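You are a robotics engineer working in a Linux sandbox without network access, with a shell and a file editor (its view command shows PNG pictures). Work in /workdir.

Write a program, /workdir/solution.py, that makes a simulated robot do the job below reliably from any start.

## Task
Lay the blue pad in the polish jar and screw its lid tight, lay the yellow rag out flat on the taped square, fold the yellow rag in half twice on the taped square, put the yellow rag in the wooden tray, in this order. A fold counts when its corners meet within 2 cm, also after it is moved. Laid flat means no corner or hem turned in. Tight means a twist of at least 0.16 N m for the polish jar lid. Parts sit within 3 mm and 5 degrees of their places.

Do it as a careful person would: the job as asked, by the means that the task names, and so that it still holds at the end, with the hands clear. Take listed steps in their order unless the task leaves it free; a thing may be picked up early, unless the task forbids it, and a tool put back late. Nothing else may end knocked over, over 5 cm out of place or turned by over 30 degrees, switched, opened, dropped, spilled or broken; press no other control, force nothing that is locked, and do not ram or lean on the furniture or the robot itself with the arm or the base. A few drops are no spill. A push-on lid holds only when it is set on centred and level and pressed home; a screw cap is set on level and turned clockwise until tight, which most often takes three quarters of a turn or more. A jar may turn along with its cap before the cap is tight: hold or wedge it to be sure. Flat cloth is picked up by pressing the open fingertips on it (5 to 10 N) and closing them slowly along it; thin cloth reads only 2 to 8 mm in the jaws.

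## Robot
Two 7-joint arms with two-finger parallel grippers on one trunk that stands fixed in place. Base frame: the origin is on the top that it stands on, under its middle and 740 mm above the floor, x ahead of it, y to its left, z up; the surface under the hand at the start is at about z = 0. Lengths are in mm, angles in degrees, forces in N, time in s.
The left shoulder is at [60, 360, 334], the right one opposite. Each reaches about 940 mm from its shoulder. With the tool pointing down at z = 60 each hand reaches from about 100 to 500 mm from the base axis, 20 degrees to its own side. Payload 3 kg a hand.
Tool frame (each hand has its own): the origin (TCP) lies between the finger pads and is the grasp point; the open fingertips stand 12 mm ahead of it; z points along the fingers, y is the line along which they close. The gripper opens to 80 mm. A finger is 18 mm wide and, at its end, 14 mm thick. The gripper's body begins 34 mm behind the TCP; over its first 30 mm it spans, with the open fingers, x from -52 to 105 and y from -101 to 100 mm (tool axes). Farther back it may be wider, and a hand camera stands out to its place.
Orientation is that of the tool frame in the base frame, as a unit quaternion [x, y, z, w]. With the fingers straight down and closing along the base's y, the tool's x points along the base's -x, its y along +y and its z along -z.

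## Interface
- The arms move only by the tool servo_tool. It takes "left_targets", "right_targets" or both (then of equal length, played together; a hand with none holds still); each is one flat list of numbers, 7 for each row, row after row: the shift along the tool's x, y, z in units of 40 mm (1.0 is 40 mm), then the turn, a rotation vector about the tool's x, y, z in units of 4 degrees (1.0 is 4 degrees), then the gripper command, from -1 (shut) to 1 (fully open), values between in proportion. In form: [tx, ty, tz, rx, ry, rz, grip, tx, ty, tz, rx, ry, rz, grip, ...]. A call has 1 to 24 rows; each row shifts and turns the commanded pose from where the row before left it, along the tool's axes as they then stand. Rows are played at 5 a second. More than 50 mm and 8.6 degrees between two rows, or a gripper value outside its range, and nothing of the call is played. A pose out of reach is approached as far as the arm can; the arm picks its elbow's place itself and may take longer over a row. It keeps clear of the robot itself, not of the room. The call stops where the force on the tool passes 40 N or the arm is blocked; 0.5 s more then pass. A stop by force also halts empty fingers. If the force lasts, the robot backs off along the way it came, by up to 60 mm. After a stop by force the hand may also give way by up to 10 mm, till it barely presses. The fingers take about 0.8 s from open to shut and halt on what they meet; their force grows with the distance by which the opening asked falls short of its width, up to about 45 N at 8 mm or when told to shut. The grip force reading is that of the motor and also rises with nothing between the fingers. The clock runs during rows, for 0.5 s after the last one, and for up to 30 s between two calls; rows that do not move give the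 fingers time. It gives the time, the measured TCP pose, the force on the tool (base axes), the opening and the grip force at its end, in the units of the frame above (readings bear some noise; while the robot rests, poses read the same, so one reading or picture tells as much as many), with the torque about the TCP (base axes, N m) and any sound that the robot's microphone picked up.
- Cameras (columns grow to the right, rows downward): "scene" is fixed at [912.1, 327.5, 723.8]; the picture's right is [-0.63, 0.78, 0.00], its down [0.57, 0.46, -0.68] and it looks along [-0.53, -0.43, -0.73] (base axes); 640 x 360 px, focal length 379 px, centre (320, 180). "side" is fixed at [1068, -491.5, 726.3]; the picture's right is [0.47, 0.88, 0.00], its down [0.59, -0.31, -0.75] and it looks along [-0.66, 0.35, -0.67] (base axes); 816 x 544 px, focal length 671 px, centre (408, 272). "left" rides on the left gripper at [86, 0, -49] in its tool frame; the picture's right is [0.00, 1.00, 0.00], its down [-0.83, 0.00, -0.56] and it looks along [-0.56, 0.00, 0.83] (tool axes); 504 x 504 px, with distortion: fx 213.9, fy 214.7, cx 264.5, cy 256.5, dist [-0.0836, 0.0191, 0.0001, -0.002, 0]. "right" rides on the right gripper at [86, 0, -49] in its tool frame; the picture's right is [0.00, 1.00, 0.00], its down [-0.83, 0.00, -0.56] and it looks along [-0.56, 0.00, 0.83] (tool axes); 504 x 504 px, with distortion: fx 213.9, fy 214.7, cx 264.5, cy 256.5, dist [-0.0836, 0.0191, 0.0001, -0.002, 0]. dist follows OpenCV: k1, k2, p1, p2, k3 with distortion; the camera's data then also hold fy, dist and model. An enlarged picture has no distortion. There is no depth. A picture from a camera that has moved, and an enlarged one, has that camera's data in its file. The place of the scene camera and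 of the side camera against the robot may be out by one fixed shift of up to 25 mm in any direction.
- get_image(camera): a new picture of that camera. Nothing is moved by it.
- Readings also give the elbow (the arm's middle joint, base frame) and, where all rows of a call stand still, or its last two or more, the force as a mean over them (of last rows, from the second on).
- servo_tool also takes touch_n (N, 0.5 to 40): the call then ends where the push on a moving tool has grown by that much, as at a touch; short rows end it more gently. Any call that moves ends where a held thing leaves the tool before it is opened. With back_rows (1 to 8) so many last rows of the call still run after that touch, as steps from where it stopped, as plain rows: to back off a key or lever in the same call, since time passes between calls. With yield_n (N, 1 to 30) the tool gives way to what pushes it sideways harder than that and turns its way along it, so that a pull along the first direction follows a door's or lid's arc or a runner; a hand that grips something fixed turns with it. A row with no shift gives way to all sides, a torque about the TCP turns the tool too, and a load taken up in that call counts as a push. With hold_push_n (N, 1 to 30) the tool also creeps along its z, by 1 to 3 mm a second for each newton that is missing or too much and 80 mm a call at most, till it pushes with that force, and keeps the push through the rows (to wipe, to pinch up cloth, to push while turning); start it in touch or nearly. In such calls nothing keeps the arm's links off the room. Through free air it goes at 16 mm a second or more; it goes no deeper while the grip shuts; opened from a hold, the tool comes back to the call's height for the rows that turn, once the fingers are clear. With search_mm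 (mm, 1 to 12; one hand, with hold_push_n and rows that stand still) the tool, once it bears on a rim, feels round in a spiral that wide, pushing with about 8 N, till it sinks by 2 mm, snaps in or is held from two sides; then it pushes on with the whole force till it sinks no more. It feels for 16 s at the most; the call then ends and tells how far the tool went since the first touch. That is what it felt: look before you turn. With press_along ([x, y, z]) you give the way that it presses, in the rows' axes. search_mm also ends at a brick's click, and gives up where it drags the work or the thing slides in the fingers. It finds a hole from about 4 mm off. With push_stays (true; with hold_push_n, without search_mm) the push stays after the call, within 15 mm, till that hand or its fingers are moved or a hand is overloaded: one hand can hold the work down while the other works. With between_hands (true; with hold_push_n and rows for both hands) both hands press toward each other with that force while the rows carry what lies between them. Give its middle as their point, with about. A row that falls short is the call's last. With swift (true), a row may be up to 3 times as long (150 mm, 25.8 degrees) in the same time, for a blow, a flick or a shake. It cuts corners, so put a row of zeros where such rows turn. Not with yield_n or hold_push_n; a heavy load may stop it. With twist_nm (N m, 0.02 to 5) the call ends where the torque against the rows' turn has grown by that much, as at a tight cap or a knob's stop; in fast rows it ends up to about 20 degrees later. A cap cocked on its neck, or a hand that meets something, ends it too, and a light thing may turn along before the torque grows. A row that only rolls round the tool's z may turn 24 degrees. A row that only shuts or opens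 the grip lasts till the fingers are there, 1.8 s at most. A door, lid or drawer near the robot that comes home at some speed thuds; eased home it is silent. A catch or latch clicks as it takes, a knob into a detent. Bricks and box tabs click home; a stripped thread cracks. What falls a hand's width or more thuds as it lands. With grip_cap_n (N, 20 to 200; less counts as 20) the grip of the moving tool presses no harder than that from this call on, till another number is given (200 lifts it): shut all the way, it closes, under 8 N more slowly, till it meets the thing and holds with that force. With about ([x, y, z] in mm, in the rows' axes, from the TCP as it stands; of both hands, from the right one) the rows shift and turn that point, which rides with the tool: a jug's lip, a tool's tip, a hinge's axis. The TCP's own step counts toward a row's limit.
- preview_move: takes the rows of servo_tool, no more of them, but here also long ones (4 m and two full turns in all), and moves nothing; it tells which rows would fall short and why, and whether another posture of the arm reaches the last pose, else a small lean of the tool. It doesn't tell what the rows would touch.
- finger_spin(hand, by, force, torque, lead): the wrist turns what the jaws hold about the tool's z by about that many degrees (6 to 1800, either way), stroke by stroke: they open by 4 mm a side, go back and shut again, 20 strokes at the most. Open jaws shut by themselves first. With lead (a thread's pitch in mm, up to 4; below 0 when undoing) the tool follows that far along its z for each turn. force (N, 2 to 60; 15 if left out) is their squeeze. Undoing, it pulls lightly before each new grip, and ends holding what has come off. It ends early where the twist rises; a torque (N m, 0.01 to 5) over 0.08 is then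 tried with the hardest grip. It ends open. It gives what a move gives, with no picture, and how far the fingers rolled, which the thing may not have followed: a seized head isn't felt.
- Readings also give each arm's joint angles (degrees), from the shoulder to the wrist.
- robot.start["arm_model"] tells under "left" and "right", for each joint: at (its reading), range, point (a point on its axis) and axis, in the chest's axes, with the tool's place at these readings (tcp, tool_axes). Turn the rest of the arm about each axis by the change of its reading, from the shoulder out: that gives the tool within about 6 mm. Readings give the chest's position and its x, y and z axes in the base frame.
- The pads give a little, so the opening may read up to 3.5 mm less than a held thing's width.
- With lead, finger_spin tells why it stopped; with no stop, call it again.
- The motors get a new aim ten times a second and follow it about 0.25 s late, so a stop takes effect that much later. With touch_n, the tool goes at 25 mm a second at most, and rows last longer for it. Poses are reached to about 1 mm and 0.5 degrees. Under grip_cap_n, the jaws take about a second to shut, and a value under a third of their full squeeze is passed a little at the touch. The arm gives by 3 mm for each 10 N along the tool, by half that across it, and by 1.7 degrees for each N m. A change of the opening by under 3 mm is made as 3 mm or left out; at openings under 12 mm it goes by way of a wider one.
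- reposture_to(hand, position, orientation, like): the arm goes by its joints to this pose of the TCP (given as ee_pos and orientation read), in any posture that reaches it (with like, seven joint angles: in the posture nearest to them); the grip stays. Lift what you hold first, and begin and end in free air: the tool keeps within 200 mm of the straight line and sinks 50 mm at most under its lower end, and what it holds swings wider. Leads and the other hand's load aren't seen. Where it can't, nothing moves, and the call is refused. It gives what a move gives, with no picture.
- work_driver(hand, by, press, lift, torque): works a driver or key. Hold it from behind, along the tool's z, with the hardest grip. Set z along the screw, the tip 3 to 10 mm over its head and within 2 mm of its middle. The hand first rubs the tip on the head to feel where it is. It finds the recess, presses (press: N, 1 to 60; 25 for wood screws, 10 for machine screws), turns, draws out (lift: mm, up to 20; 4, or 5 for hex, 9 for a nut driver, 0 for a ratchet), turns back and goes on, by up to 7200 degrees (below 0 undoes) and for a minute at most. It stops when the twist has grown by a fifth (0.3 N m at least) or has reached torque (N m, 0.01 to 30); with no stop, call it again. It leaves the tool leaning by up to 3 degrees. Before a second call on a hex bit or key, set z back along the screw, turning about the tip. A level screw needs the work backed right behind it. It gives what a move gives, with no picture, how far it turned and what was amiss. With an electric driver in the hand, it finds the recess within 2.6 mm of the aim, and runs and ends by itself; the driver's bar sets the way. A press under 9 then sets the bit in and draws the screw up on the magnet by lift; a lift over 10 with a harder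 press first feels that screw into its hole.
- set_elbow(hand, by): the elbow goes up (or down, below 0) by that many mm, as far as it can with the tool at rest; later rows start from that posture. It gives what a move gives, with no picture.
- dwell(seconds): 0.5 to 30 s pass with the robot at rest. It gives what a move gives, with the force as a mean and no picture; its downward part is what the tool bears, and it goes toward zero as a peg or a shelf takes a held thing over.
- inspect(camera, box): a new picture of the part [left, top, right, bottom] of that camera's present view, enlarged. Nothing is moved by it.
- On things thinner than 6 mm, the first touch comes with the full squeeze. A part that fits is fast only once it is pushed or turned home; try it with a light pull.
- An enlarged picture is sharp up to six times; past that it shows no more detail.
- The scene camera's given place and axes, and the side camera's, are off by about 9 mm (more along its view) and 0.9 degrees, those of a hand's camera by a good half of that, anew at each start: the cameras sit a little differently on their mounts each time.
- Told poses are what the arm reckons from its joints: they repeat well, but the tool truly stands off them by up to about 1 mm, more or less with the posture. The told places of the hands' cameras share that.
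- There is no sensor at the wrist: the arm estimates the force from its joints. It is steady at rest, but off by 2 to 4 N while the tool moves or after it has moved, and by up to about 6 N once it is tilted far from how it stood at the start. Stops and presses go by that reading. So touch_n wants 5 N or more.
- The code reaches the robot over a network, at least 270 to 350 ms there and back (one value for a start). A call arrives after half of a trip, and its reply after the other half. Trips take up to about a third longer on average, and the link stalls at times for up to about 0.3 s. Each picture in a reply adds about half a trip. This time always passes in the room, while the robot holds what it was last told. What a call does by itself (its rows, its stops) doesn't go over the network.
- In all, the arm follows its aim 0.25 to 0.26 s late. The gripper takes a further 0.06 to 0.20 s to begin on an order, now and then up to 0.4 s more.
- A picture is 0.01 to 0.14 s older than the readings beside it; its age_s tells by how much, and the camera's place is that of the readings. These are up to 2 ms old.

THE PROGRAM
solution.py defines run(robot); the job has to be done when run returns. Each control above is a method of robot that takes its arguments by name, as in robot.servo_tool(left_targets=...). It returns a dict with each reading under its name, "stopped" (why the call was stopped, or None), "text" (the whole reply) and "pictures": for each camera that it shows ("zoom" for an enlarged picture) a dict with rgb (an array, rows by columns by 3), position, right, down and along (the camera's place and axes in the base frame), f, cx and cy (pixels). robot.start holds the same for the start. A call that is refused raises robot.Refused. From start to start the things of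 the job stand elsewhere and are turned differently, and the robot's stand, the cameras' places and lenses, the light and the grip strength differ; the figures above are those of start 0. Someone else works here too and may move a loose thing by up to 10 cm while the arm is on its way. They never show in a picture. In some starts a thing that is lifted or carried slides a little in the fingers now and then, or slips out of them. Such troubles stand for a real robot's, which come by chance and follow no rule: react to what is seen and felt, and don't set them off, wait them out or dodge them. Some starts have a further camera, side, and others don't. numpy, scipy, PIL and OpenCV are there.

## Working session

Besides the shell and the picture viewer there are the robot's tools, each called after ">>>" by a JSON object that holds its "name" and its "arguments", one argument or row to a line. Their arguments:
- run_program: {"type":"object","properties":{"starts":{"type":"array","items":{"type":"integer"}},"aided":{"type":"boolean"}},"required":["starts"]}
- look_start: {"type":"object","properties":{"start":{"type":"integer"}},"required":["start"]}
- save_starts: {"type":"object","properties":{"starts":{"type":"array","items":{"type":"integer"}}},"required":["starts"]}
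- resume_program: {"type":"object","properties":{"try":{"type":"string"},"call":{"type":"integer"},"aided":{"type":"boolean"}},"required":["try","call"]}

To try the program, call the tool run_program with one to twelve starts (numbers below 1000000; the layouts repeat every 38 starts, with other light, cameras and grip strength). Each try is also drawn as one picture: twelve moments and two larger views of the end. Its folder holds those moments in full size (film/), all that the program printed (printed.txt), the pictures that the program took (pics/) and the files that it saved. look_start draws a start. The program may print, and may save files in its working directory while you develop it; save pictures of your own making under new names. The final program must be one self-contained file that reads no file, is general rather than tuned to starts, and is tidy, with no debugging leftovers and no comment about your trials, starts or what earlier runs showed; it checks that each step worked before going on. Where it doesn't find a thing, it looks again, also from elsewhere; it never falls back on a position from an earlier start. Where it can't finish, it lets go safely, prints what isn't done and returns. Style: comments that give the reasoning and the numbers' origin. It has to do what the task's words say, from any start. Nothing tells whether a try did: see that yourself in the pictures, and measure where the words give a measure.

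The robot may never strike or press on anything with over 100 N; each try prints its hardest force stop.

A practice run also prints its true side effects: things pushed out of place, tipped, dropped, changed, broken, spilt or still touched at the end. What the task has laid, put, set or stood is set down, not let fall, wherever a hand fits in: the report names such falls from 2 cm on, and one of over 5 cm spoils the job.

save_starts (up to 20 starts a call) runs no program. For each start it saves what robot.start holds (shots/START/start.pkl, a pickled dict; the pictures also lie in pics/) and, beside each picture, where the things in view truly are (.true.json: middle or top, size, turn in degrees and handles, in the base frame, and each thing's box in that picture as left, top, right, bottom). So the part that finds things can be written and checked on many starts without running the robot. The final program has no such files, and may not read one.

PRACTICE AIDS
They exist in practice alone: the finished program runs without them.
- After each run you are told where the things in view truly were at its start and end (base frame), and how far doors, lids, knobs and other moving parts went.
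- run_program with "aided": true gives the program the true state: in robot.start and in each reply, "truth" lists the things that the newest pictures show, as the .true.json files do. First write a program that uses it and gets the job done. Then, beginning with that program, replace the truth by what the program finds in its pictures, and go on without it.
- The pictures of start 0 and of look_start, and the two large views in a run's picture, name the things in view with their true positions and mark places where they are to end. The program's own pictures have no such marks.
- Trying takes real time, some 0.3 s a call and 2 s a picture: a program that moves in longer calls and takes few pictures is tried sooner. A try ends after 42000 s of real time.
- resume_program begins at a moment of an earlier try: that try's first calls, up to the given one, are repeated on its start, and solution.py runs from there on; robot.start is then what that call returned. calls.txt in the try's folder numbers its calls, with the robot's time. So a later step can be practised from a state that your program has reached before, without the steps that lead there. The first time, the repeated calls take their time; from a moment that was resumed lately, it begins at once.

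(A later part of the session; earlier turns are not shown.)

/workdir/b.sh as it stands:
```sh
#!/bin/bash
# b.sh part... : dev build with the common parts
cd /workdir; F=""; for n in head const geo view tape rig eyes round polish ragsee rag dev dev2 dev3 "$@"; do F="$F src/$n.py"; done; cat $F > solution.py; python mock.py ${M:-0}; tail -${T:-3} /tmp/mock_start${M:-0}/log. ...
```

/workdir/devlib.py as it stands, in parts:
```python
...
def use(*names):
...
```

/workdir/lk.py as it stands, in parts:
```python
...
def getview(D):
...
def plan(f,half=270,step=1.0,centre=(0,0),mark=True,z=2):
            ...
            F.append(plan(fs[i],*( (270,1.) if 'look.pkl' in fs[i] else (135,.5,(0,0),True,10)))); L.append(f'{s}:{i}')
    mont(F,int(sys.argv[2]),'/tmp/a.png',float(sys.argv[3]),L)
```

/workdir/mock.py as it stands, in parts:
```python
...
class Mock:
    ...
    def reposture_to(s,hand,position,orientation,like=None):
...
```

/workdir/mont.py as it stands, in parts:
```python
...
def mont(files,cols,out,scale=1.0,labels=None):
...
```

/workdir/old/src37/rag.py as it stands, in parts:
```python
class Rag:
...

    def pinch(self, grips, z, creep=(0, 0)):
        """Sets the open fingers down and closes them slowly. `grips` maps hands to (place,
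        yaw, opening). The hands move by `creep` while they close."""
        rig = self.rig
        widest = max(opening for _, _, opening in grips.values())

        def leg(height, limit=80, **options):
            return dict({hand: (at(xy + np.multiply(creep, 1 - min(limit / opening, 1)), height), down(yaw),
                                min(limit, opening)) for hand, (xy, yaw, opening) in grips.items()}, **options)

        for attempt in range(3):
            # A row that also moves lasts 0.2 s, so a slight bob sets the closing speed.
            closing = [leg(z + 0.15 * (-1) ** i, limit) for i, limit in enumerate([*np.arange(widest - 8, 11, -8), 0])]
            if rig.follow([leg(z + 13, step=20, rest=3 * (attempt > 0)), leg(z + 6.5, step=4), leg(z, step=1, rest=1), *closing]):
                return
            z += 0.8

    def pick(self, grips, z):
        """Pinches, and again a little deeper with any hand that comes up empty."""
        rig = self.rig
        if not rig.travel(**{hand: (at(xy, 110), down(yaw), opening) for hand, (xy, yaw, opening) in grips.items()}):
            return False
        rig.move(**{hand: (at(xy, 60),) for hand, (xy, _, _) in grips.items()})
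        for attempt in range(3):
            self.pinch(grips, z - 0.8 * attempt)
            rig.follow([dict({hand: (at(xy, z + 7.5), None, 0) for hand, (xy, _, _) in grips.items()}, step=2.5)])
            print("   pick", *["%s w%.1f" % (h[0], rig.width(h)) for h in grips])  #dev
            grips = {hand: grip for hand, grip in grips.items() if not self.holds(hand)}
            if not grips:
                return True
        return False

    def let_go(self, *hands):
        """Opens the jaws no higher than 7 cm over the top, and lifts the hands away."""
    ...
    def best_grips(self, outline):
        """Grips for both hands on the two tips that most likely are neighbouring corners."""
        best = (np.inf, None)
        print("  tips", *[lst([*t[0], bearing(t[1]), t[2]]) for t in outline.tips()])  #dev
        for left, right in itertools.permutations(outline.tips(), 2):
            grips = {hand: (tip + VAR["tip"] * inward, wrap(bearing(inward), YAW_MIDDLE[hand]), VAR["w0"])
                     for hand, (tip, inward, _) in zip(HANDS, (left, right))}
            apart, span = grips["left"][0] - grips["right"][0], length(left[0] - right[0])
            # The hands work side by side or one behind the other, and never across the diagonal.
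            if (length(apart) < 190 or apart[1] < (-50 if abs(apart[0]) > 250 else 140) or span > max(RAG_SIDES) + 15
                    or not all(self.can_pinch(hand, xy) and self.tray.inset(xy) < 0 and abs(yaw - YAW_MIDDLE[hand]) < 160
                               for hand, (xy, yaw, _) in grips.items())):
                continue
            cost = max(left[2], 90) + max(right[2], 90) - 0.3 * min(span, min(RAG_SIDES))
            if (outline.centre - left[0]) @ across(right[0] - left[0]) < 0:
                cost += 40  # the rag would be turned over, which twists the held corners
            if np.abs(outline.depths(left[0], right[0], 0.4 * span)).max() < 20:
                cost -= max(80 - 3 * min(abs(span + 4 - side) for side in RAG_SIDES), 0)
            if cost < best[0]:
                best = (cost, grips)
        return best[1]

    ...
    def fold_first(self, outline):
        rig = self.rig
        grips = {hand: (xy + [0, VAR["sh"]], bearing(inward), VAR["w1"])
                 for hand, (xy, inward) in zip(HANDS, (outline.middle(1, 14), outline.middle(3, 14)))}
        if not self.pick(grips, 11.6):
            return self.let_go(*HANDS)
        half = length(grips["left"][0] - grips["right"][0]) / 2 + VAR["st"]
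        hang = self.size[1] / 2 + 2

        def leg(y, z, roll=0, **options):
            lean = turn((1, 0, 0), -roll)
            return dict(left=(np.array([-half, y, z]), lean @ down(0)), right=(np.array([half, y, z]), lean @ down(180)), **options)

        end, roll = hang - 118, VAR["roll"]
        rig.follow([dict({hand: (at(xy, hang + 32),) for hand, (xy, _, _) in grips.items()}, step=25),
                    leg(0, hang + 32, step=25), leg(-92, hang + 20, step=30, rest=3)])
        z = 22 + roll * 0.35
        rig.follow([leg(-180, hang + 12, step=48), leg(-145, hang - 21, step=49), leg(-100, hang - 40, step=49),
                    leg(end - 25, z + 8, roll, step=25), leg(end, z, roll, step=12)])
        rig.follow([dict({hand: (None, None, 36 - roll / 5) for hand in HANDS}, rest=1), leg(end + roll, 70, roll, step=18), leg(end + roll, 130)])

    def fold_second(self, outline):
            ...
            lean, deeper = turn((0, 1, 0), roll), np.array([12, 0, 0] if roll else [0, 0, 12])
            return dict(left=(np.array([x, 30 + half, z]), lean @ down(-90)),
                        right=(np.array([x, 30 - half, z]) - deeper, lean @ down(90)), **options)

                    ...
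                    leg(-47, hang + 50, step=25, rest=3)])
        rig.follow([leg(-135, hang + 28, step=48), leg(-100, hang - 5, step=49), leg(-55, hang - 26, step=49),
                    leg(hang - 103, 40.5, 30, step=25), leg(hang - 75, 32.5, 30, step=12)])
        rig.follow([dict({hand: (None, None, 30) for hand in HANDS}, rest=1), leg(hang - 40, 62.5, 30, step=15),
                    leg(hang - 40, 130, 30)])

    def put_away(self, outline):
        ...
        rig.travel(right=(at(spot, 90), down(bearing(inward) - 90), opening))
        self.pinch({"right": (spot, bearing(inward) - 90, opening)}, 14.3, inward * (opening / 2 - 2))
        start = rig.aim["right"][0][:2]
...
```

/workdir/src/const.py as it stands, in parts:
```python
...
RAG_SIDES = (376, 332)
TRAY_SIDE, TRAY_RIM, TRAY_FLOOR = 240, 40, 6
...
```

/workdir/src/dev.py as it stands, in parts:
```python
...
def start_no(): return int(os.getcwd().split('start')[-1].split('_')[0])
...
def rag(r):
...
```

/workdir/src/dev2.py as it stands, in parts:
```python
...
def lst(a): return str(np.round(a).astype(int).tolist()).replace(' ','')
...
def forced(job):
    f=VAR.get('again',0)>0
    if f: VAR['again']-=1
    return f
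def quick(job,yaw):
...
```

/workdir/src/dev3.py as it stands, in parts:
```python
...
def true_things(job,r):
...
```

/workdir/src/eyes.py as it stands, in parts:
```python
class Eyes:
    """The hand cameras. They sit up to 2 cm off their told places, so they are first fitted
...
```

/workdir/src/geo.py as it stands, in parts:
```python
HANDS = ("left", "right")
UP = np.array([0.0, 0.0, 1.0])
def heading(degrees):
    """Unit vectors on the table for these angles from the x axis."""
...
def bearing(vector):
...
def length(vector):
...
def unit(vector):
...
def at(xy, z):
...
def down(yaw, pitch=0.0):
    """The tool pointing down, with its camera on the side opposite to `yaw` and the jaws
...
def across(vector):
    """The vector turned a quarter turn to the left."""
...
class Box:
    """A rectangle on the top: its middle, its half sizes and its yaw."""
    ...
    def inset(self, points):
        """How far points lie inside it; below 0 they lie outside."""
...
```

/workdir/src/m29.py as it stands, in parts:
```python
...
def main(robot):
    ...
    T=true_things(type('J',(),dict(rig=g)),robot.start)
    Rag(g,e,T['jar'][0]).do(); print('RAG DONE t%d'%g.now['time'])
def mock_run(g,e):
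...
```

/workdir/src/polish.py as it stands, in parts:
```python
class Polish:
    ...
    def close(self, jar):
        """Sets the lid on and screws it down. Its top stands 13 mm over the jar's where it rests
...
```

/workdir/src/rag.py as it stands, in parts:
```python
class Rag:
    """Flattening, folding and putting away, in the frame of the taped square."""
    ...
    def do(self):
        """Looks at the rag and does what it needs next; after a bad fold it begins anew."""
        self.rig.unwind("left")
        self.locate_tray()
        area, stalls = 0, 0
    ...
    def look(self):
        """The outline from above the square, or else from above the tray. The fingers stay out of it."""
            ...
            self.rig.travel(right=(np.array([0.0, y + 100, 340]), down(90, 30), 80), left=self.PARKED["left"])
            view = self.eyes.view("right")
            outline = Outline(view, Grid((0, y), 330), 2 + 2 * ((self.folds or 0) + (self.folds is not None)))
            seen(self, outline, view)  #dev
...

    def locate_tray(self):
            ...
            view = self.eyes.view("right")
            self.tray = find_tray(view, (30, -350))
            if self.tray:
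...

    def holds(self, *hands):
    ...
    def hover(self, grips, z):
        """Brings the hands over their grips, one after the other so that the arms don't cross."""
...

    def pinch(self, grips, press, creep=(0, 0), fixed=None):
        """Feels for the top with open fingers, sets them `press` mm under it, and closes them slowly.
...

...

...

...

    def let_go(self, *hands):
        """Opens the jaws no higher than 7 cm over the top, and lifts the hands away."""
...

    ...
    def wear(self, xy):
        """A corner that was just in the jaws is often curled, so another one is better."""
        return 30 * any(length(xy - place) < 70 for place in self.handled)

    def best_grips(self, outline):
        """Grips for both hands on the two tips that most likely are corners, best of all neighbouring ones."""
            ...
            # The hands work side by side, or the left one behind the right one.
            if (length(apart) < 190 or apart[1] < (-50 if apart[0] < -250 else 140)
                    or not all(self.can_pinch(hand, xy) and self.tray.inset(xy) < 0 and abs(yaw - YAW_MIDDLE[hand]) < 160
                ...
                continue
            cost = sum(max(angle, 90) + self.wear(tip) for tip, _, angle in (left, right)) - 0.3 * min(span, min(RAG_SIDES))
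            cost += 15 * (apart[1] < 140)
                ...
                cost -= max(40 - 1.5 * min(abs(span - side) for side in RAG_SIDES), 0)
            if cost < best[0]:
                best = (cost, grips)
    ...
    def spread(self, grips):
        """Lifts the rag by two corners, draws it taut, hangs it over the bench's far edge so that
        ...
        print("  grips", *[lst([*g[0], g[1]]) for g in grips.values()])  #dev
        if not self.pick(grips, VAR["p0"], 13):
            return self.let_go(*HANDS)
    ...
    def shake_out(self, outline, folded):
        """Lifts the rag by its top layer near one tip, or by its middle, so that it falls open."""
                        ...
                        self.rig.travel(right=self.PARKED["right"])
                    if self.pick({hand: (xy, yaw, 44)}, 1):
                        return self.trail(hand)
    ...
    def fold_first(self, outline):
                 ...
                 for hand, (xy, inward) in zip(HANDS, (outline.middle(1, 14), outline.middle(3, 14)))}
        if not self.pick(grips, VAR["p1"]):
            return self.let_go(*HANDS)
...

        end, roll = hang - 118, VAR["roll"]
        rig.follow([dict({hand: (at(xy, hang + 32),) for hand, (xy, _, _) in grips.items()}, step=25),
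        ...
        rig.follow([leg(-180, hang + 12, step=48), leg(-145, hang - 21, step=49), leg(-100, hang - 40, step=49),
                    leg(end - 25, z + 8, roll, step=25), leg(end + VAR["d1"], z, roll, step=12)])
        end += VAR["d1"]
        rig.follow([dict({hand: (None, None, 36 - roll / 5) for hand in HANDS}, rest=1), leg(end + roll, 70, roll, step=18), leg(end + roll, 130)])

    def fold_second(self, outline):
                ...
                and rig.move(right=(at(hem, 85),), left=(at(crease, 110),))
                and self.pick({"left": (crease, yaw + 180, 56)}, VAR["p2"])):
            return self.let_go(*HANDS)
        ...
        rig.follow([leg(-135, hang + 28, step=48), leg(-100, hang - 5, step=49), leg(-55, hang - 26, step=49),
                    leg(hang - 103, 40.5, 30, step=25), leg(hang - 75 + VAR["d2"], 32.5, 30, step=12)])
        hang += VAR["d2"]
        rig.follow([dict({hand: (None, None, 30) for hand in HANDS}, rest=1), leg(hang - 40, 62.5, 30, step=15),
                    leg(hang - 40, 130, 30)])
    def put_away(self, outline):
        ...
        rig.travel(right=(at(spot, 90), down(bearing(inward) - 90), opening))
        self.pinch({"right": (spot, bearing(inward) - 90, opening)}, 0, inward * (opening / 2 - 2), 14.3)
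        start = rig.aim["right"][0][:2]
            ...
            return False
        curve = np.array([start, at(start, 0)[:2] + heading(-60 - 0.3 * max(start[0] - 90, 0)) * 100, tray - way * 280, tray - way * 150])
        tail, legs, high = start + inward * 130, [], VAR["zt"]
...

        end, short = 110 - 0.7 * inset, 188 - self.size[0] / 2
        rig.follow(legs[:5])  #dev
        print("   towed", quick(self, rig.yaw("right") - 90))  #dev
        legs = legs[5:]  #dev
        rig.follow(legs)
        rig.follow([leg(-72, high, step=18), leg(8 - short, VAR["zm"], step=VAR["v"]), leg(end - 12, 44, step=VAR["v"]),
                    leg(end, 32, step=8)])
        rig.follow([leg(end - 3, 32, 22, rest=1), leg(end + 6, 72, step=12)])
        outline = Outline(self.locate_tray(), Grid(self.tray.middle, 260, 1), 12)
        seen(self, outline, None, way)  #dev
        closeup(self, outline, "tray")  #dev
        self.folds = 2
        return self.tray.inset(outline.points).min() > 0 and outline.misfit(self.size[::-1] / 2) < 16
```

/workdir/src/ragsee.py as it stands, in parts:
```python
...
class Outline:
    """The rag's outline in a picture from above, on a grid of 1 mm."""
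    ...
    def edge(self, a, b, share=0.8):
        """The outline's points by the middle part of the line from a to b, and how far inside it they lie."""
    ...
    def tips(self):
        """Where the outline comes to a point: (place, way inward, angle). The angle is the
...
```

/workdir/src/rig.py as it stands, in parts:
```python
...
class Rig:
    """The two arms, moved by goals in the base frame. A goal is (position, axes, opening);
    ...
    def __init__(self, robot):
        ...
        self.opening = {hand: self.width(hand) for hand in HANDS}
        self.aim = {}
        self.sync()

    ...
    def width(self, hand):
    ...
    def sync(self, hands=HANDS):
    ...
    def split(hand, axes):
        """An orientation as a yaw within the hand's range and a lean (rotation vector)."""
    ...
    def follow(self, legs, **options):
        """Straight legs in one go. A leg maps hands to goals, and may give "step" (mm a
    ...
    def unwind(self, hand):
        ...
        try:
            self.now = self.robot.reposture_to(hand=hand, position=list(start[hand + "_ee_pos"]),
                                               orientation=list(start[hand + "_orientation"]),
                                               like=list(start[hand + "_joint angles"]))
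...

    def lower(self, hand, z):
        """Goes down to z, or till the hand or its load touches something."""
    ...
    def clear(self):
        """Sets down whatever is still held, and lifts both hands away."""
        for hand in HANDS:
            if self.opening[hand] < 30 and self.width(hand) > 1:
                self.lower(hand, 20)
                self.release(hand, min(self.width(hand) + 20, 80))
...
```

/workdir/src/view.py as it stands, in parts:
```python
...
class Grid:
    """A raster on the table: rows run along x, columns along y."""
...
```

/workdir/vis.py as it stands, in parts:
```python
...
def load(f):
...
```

```bash
cd /workdir && python - <<'E'
s=open('src/rag.py').read()
def sub(a,b,new):
    global s
    i=s.index(a); j=s.index(b,i) if b else len(s)
    s=s[:i]+new+s[j:]
sub("    def pinch(self","    def let_go(",'''    def pinch(self, grips, z, creep=(0, 0)):
        """Sets the open fingers down and closes them slowly. `grips` maps hands to (place,
        yaw, opening). The hands move by `creep` while they close."""
        rig = self.rig
        widest = max(opening for _, _, opening in grips.values())

        def leg(height, limit=80, **options):
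            return dict({hand: (at(xy + np.multiply(creep, 1 - min(limit / opening, 1)), z + height), down(yaw),
                                min(limit, opening)) for hand, (xy, yaw, opening) in grips.items()}, **options)

        rig.follow([leg(48)])
        for attempt in range(3):
            # A row that also moves lasts 0.2 s, so a slight bob sets the closing speed.
            closing = [leg(0.15 * (-1) ** i, limit) for i, limit in enumerate([*np.arange(widest - 8, 11, -8), 0])]
            if rig.follow([leg(13, step=20, rest=3 * (attempt > 0)), leg(6, step=4), leg(0, step=1, rest=1), *closing]):
                break
            z += 0.8
        rig.follow([dict({hand: (rig.aim[hand][0] + 8 * UP, None, 0) for hand in grips}, step=2.5)])
        print("   pinch z%.1f" % z, *["w%.1f" % rig.width(h) for h in grips])  #dev

    def pick(self, grips, z, deeper=0):
        """Pinches; a hand that comes up empty tries again, pressing harder and `deeper` mm farther in."""
        if not self.hover(grips, 110):
            return False
        for attempt in range(3):
            self.pinch(grips, z - 0.7 * attempt)
            grips = {hand: (xy + deeper * heading(yaw), yaw, opening)
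                     for hand, (xy, yaw, opening) in grips.items() if not self.holds(hand)}
            if not grips:
                return True
        return False

''')
s=s.replace('self.pick(grips, VAR["p0"], 13)','self.pick(grips, VAR["z0"], 9)')
s=s.replace("self.pick({hand: (xy, yaw, 44)}, 1)","self.pick({hand: (xy, yaw, 44)}, 13 + 2 * (self.tray.inset(xy) > 0) + TRAY_FLOOR * (self.tray.inset(xy) > 0))")
s=s.replace('self.pick(grips, VAR["p1"])','self.pick(grips, VAR["z1"])').replace('VAR["p2"]','12.7')
s=s.replace("opening)}, 0, inward * (opening / 2 - 2), 14.3)","opening)}, 14.3, inward * (opening / 2 - 2))")
s=s.replace('''leg(hang - 75 + VAR["d2"], 32.5, 30, step=12)])
        hang += VAR["d2"]
''','''leg(hang - 75, 32.5, 30, step=12)])
''')
s=s.replace('''leg(end + VAR["d1"], z, roll, step=12)])
        end += VAR["d1"]
''','''leg(end, z, roll, step=12)])
''').replace("end, roll = hang - 118,","end, roll = hang - 108,")
sub("            cost = sum(max(angle","            if cost < best[0]:",'''            cost = sum(max(angle, 90) + self.wear(tip) for tip, _, angle in (left, right)) - 0.4 * min(span, max(RAG_SIDES))
            if (outline.centre - left[0]) @ across(right[0] - left[0]) < 0:
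                cost += 20 + outline.area / 1e3  # the rag would be turned over, which rolls the held hem up
            if span > max(RAG_SIDES) + 15:
                cost += 40 + outline.area / 1e3  # a diagonal: of use only on a narrow heap
            elif np.abs(outline.edge(left[0], right[0])[1]).max() < 20:
                cost -= 25  # a straight edge runs between them
''')
s=s.replace("apart[1] < (-50 if apart[0] < -250 else 140)","apart[1] < (-50 if abs(apart[0]) > 250 else 140)")
s=s.replace("return 30 * any(","return VAR[\"wear\"] * any(")
s=s.replace('''        self.rig.unwind("left")
''','''        for hand in HANDS:
            self.rig.unwind(hand)
''')
s=s.replace('''            view = self.eyes.view("right")
            outline = Outline(view, Grid((0, y)''','''            self.rig.keep_posture(y)
            view = self.eyes.view("right")
            outline = Outline(view, Grid((0, y)''')
sub("        curve = np.array([start","        outline = Outline(self.locate_tray()",'''        end, short = 110 - 0.7 * inset, 188 - self.size[0] / 2

        def leg(d, z, opening=None, **options):
            return dict(right=(at(tray + way * d, z), down(yaw), opening), **options)

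        for n, (zt, zm, dm, v) in enumerate(VAR["trials"]):
            if n:
                rig.follow([leg(end - 30, 90, step=20), leg(end - 70, 150, step=25), leg(end - 70, 250, step=25),
                            dict(right=(np.array([-80.0, 30, 230]), down(90)), step=30, rest=3),
                            dict(right=(np.array([-130.0, 30, 185]),), step=45), dict(right=(np.array([-60.0, 30, 135]),), step=45),
                            dict(right=(at(start, 30),), step=20)])
                print("   back", quick(self, 0))
                inward = np.array([-1.0, 0])
            curve = np.array([start, start + heading(-60) * 100, tray - way * 280, tray - way * 150])
            tail, legs = start + inward * 130, []
            for s in np.linspace(0, 1, 17)[1:]:
                xy = np.array([(1 - s) ** 3, 3 * s * (1 - s) ** 2, 3 * s * s * (1 - s), s ** 3]) @ curve
                tail = xy - unit(xy - tail) * 130
                legs.append(dict(right=(at(xy, 30 + (80 - 30) * max(0, 2 * s - 1)), down(bearing(xy - tail) + 90))))
            rig.follow(legs)
            rig.follow([leg(-72, zt, step=18), leg(dm - short, zm, step=v), leg(end - 12, 44, step=v), leg(end, 32, step=8)])
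            print("   trial", zt, zm, dm, v, "w%.1f" % rig.width("right"), quick(self, yaw - 90))
        rig.follow([leg(end - 3, 32, 22, rest=1), leg(end + 6, 72, step=12)])
''')
open('src/rag.py','w').write(s)
r=open('src/rig.py').read()
r=r.replace("        self.aim = {}\n","        self.aim, self.postures = {}, {}\n")
r=r.replace('''    def lower(self, hand, z):''','''    def keep_posture(self, place):
        """The elbows wander from move to move until the arms get in each other's way, so at a
        place that is visited often they are taken back to where they were on the first visit."""
        for hand in HANDS:
            joints = list(self.now[hand + "_joint angles"])
            first = self.postures.setdefault((hand, place), joints)
            if np.abs(np.subtract(joints, first)).max() > 12:
                print("    repost", hand[0], lst(joints), lst(first))  #dev
                self.reposture(hand, self.now, first)

    def reposture(self, hand, readings, joints):
        try:
            self.now = self.robot.reposture_to(hand=hand, position=list(readings[hand + "_ee_pos"]),
                                               orientation=list(readings[hand + "_orientation"]), like=list(joints))
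        except self.robot.Refused as why:
            print("    refused", str(why)[:150])  #dev
            pass  # the other arm is in the way; the caller sees whether the next move works
        self.sync([hand])

    def lower(self, hand, z):''')
i=r.index("        try:\n            self.now = self.robot.reposture_to(hand=hand, position=list(start"); j=r.index("    def keep_posture")
r=r[:i]+'        self.reposture(hand, start, start[hand + "_joint angles"])\n\n'+r[j:]
open('src/rig.py','w').write(r)
E
cat > src/m30.py <<'E'
STARTS=[38,39,40,41,42,45,46,47,49,51,64,70]
def main(robot):
    k=STARTS.index(start_no()) if start_no() in STARTS else 0
    TR=[(80,62,8,18),(95,90,15,18),(110,120,25,18),(80,70,8,40),(100,105,25,35),(70,50,8,18)]
    VAR.update(w0=(58,66)[k//6],z0=(12.8,12.2,11.6)[k%3],slack=(2,4)[k%2],wear=(30,30,-20,30)[k%4],again=3,w1=(54,62)[k//2%2],z1=12.5,roll=(0,30)[k%2],
       tries=30,tmax=400,trials=TR[k%6:]+TR[:k%6])
    print('VAR',*['%s=%s'%x for x in VAR.items()])
    g=Rig(robot); e=Eyes(g)
    if 'mock' in os.getcwd(): return mock_run(g,e)
    T=true_things(type('J',(),dict(rig=g)),robot.start)
    Rag(g,e,T['jar'][0]).do(); print('RAG DONE t%d'%g.now['time'])
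def mock_run(g,e):
    r=Rag(g,e,at((0,300),63)); r.tries=0; r.tray=Box((30,-350),120,5); globals()['find_tray']=lambda *a:Box((30,-350),120,5)
    o=r.look(); r.spread(r.best_grips(o)); r.shake_out(o,True); r.fold_first(o); r.fold_second(o); r.put_away(o); VAR['tries']=2; VAR['tmax']=1e4
    try: r.do()
    except Unfinished as x: print(x)
    g.clear(); print('END')
E
python - <<'E'
d=open('/workdir/src/dev2.py').read()
d=d.replace("    if f: VAR['again']-=1\n","")
d=d.replace("f=VAR.get('again',0)>0","f=job.tries<=VAR.get('again',0)")
open('/workdir/src/dev2.py','w').write(d)
E
T=4 ./b.sh m30; cat > t_grip.py <<'E'
import sys,glob,pickle
from lk import *
use('rig','rag')
VAR=dict(w0=58,wear=30); lst=lambda a:''
class R:
    def reaches(s,h,xy): return 270<length(xy-np.array([-420,500 if h=='left' else -220]))<790
import builtins
print=lambda *a:None
F=[];L=[]
for a in sys.argv[2:]:
    s,idx=a.split(':'); fs=sorted(glob.glob(f'runs/{sys.argv[1]}_start{s}/look*_look.pkl'))
    for i in map(int,idx.split(',')):
        D=pickle.load(open(fs[i],'rb')); o=Outline(getview(D),Grid((0,0),330))
        r=Rag(R(),None,at((-20,310),60)); r.tray=Box((30,-360),120,0); r.handled=[np.array([-150,160]),np.array([-150,-160])] if i else []
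        g=r.best_grips(o); im=plan(fs[i],330,1.5)
        P=lambda xy:(int((330-xy[1])/1.5),int((330-xy[0])/1.5))
        for t in o.tips(): cv2.putText(im,'%d'%t[2],P(t[0]),0,.5,(255,255,255),1)
        for h,(xy,y,w) in (g or {}).items(): cv2.circle(im,P(xy),7,(0,255,0) if h=='left' else (255,0,255),2)
        F.append(im); L.append(f'{s}:{i}')
mont(F,6,'/tmp/a.png',.6,L)
E
python t_grip.py 038 38:0,1,2,4,5,6,7,8,12,13 39:4,5,7,8 41:3,8,9 45:7,8,9,12 47:7,8,9
```

```text
mock ok 131 calls 338 s
   pinch z12.8 w3.0 w3.0
  taut 424 F0 w3.0 3.0 > 3.0 3.0
the rag would not lie as it should
END
```

View /tmp/a.png

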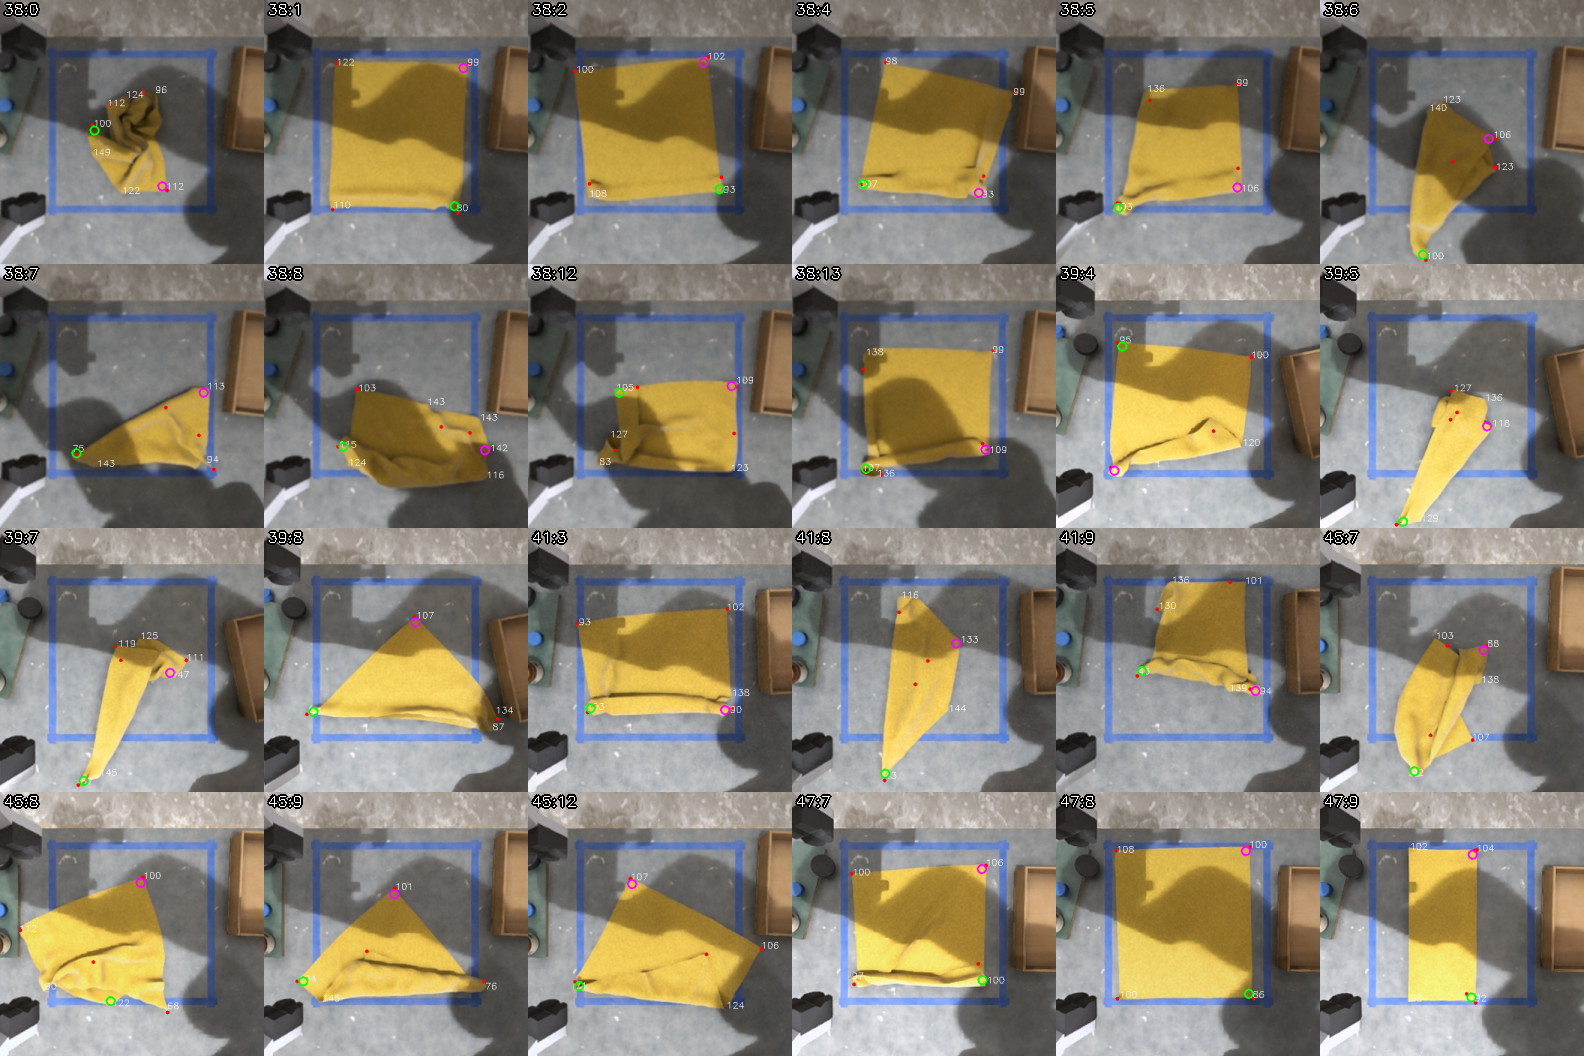

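```bash
cd /workdir; ls; cat b.sh; wc -l src/*.py 2>/dev/null; wc -l solution.py
```

```text
b.sh
build.sh
cams.py
cl.py
devlib.py
lg.sh
lk.py
mk_looks.py
mock.py
mont.py
old
pics
pm.py
runs
shots
solution.py
src
start0
strip.py
summ.py
t_cal.py
t_grip.py
t_jar.py
t_out.py
t_rag.py
vis.py
zm.sh
#!/bin/bash
# b.sh part... : dev build with the common parts
cd /workdir; F=""; for n in head const geo view tape rig eyes round polish ragsee rag dev dev2 dev3 "$@"; do F="$F src/$n.py"; done; cat $F > solution.py; python mock.py ${M:-0}; tail -${T:-3} /tmp/mock_start${M:-0}/log.txt | cut -c1-170
    11 src/const.py
    76 src/core0.py
    19 src/dev.py
    52 src/dev2.py
    19 src/dev3.py
    22 src/e1.py
    54 src/e10.py
    43 src/e12.py
    28 src/e13.py
    57 src/e14.py
    37 src/e15.py
    44 src/e16.py
    59 src/e17.py
    34 src/e18.py
    22 src/e19.py
    18 src/e2.py
    32 src/e3.py
    16 src/e4.py
    52 src/e5.py
    49 src/e6.py
    90 src/e7.py
    14 src/e7a.py
    16 src/e8.py
    89 src/e9.py
    57 src/eyes.py
    74 src/geo.py
    10 src/head.py
    44 src/m10.py
    82 src/m11.py
    46 src/m12.py
    34 src/m13.py
    26 src/m14.py
    21 src/m15.py
    22 src/m16.py
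    25 src/m17.py
     8 src/m18.py
    10 src/m19.py
     8 src/m20.py
    10 src/m21.py
    12 src/m22.py
     8 src/m23.py
     9 src/m24.py
    10 src/m25.py
    17 src/m26.py
    31 src/m27.py
    52 src/m28.py
    16 src/m29.py
    17 src/m30.py
   220 src/polish.py
   331 src/rag.py
    97 src/ragsee.py
   174 src/rig.py
   122 src/round.py
   112 src/tape.py
    67 src/view.py
  2725 total
1382 solution.py
```

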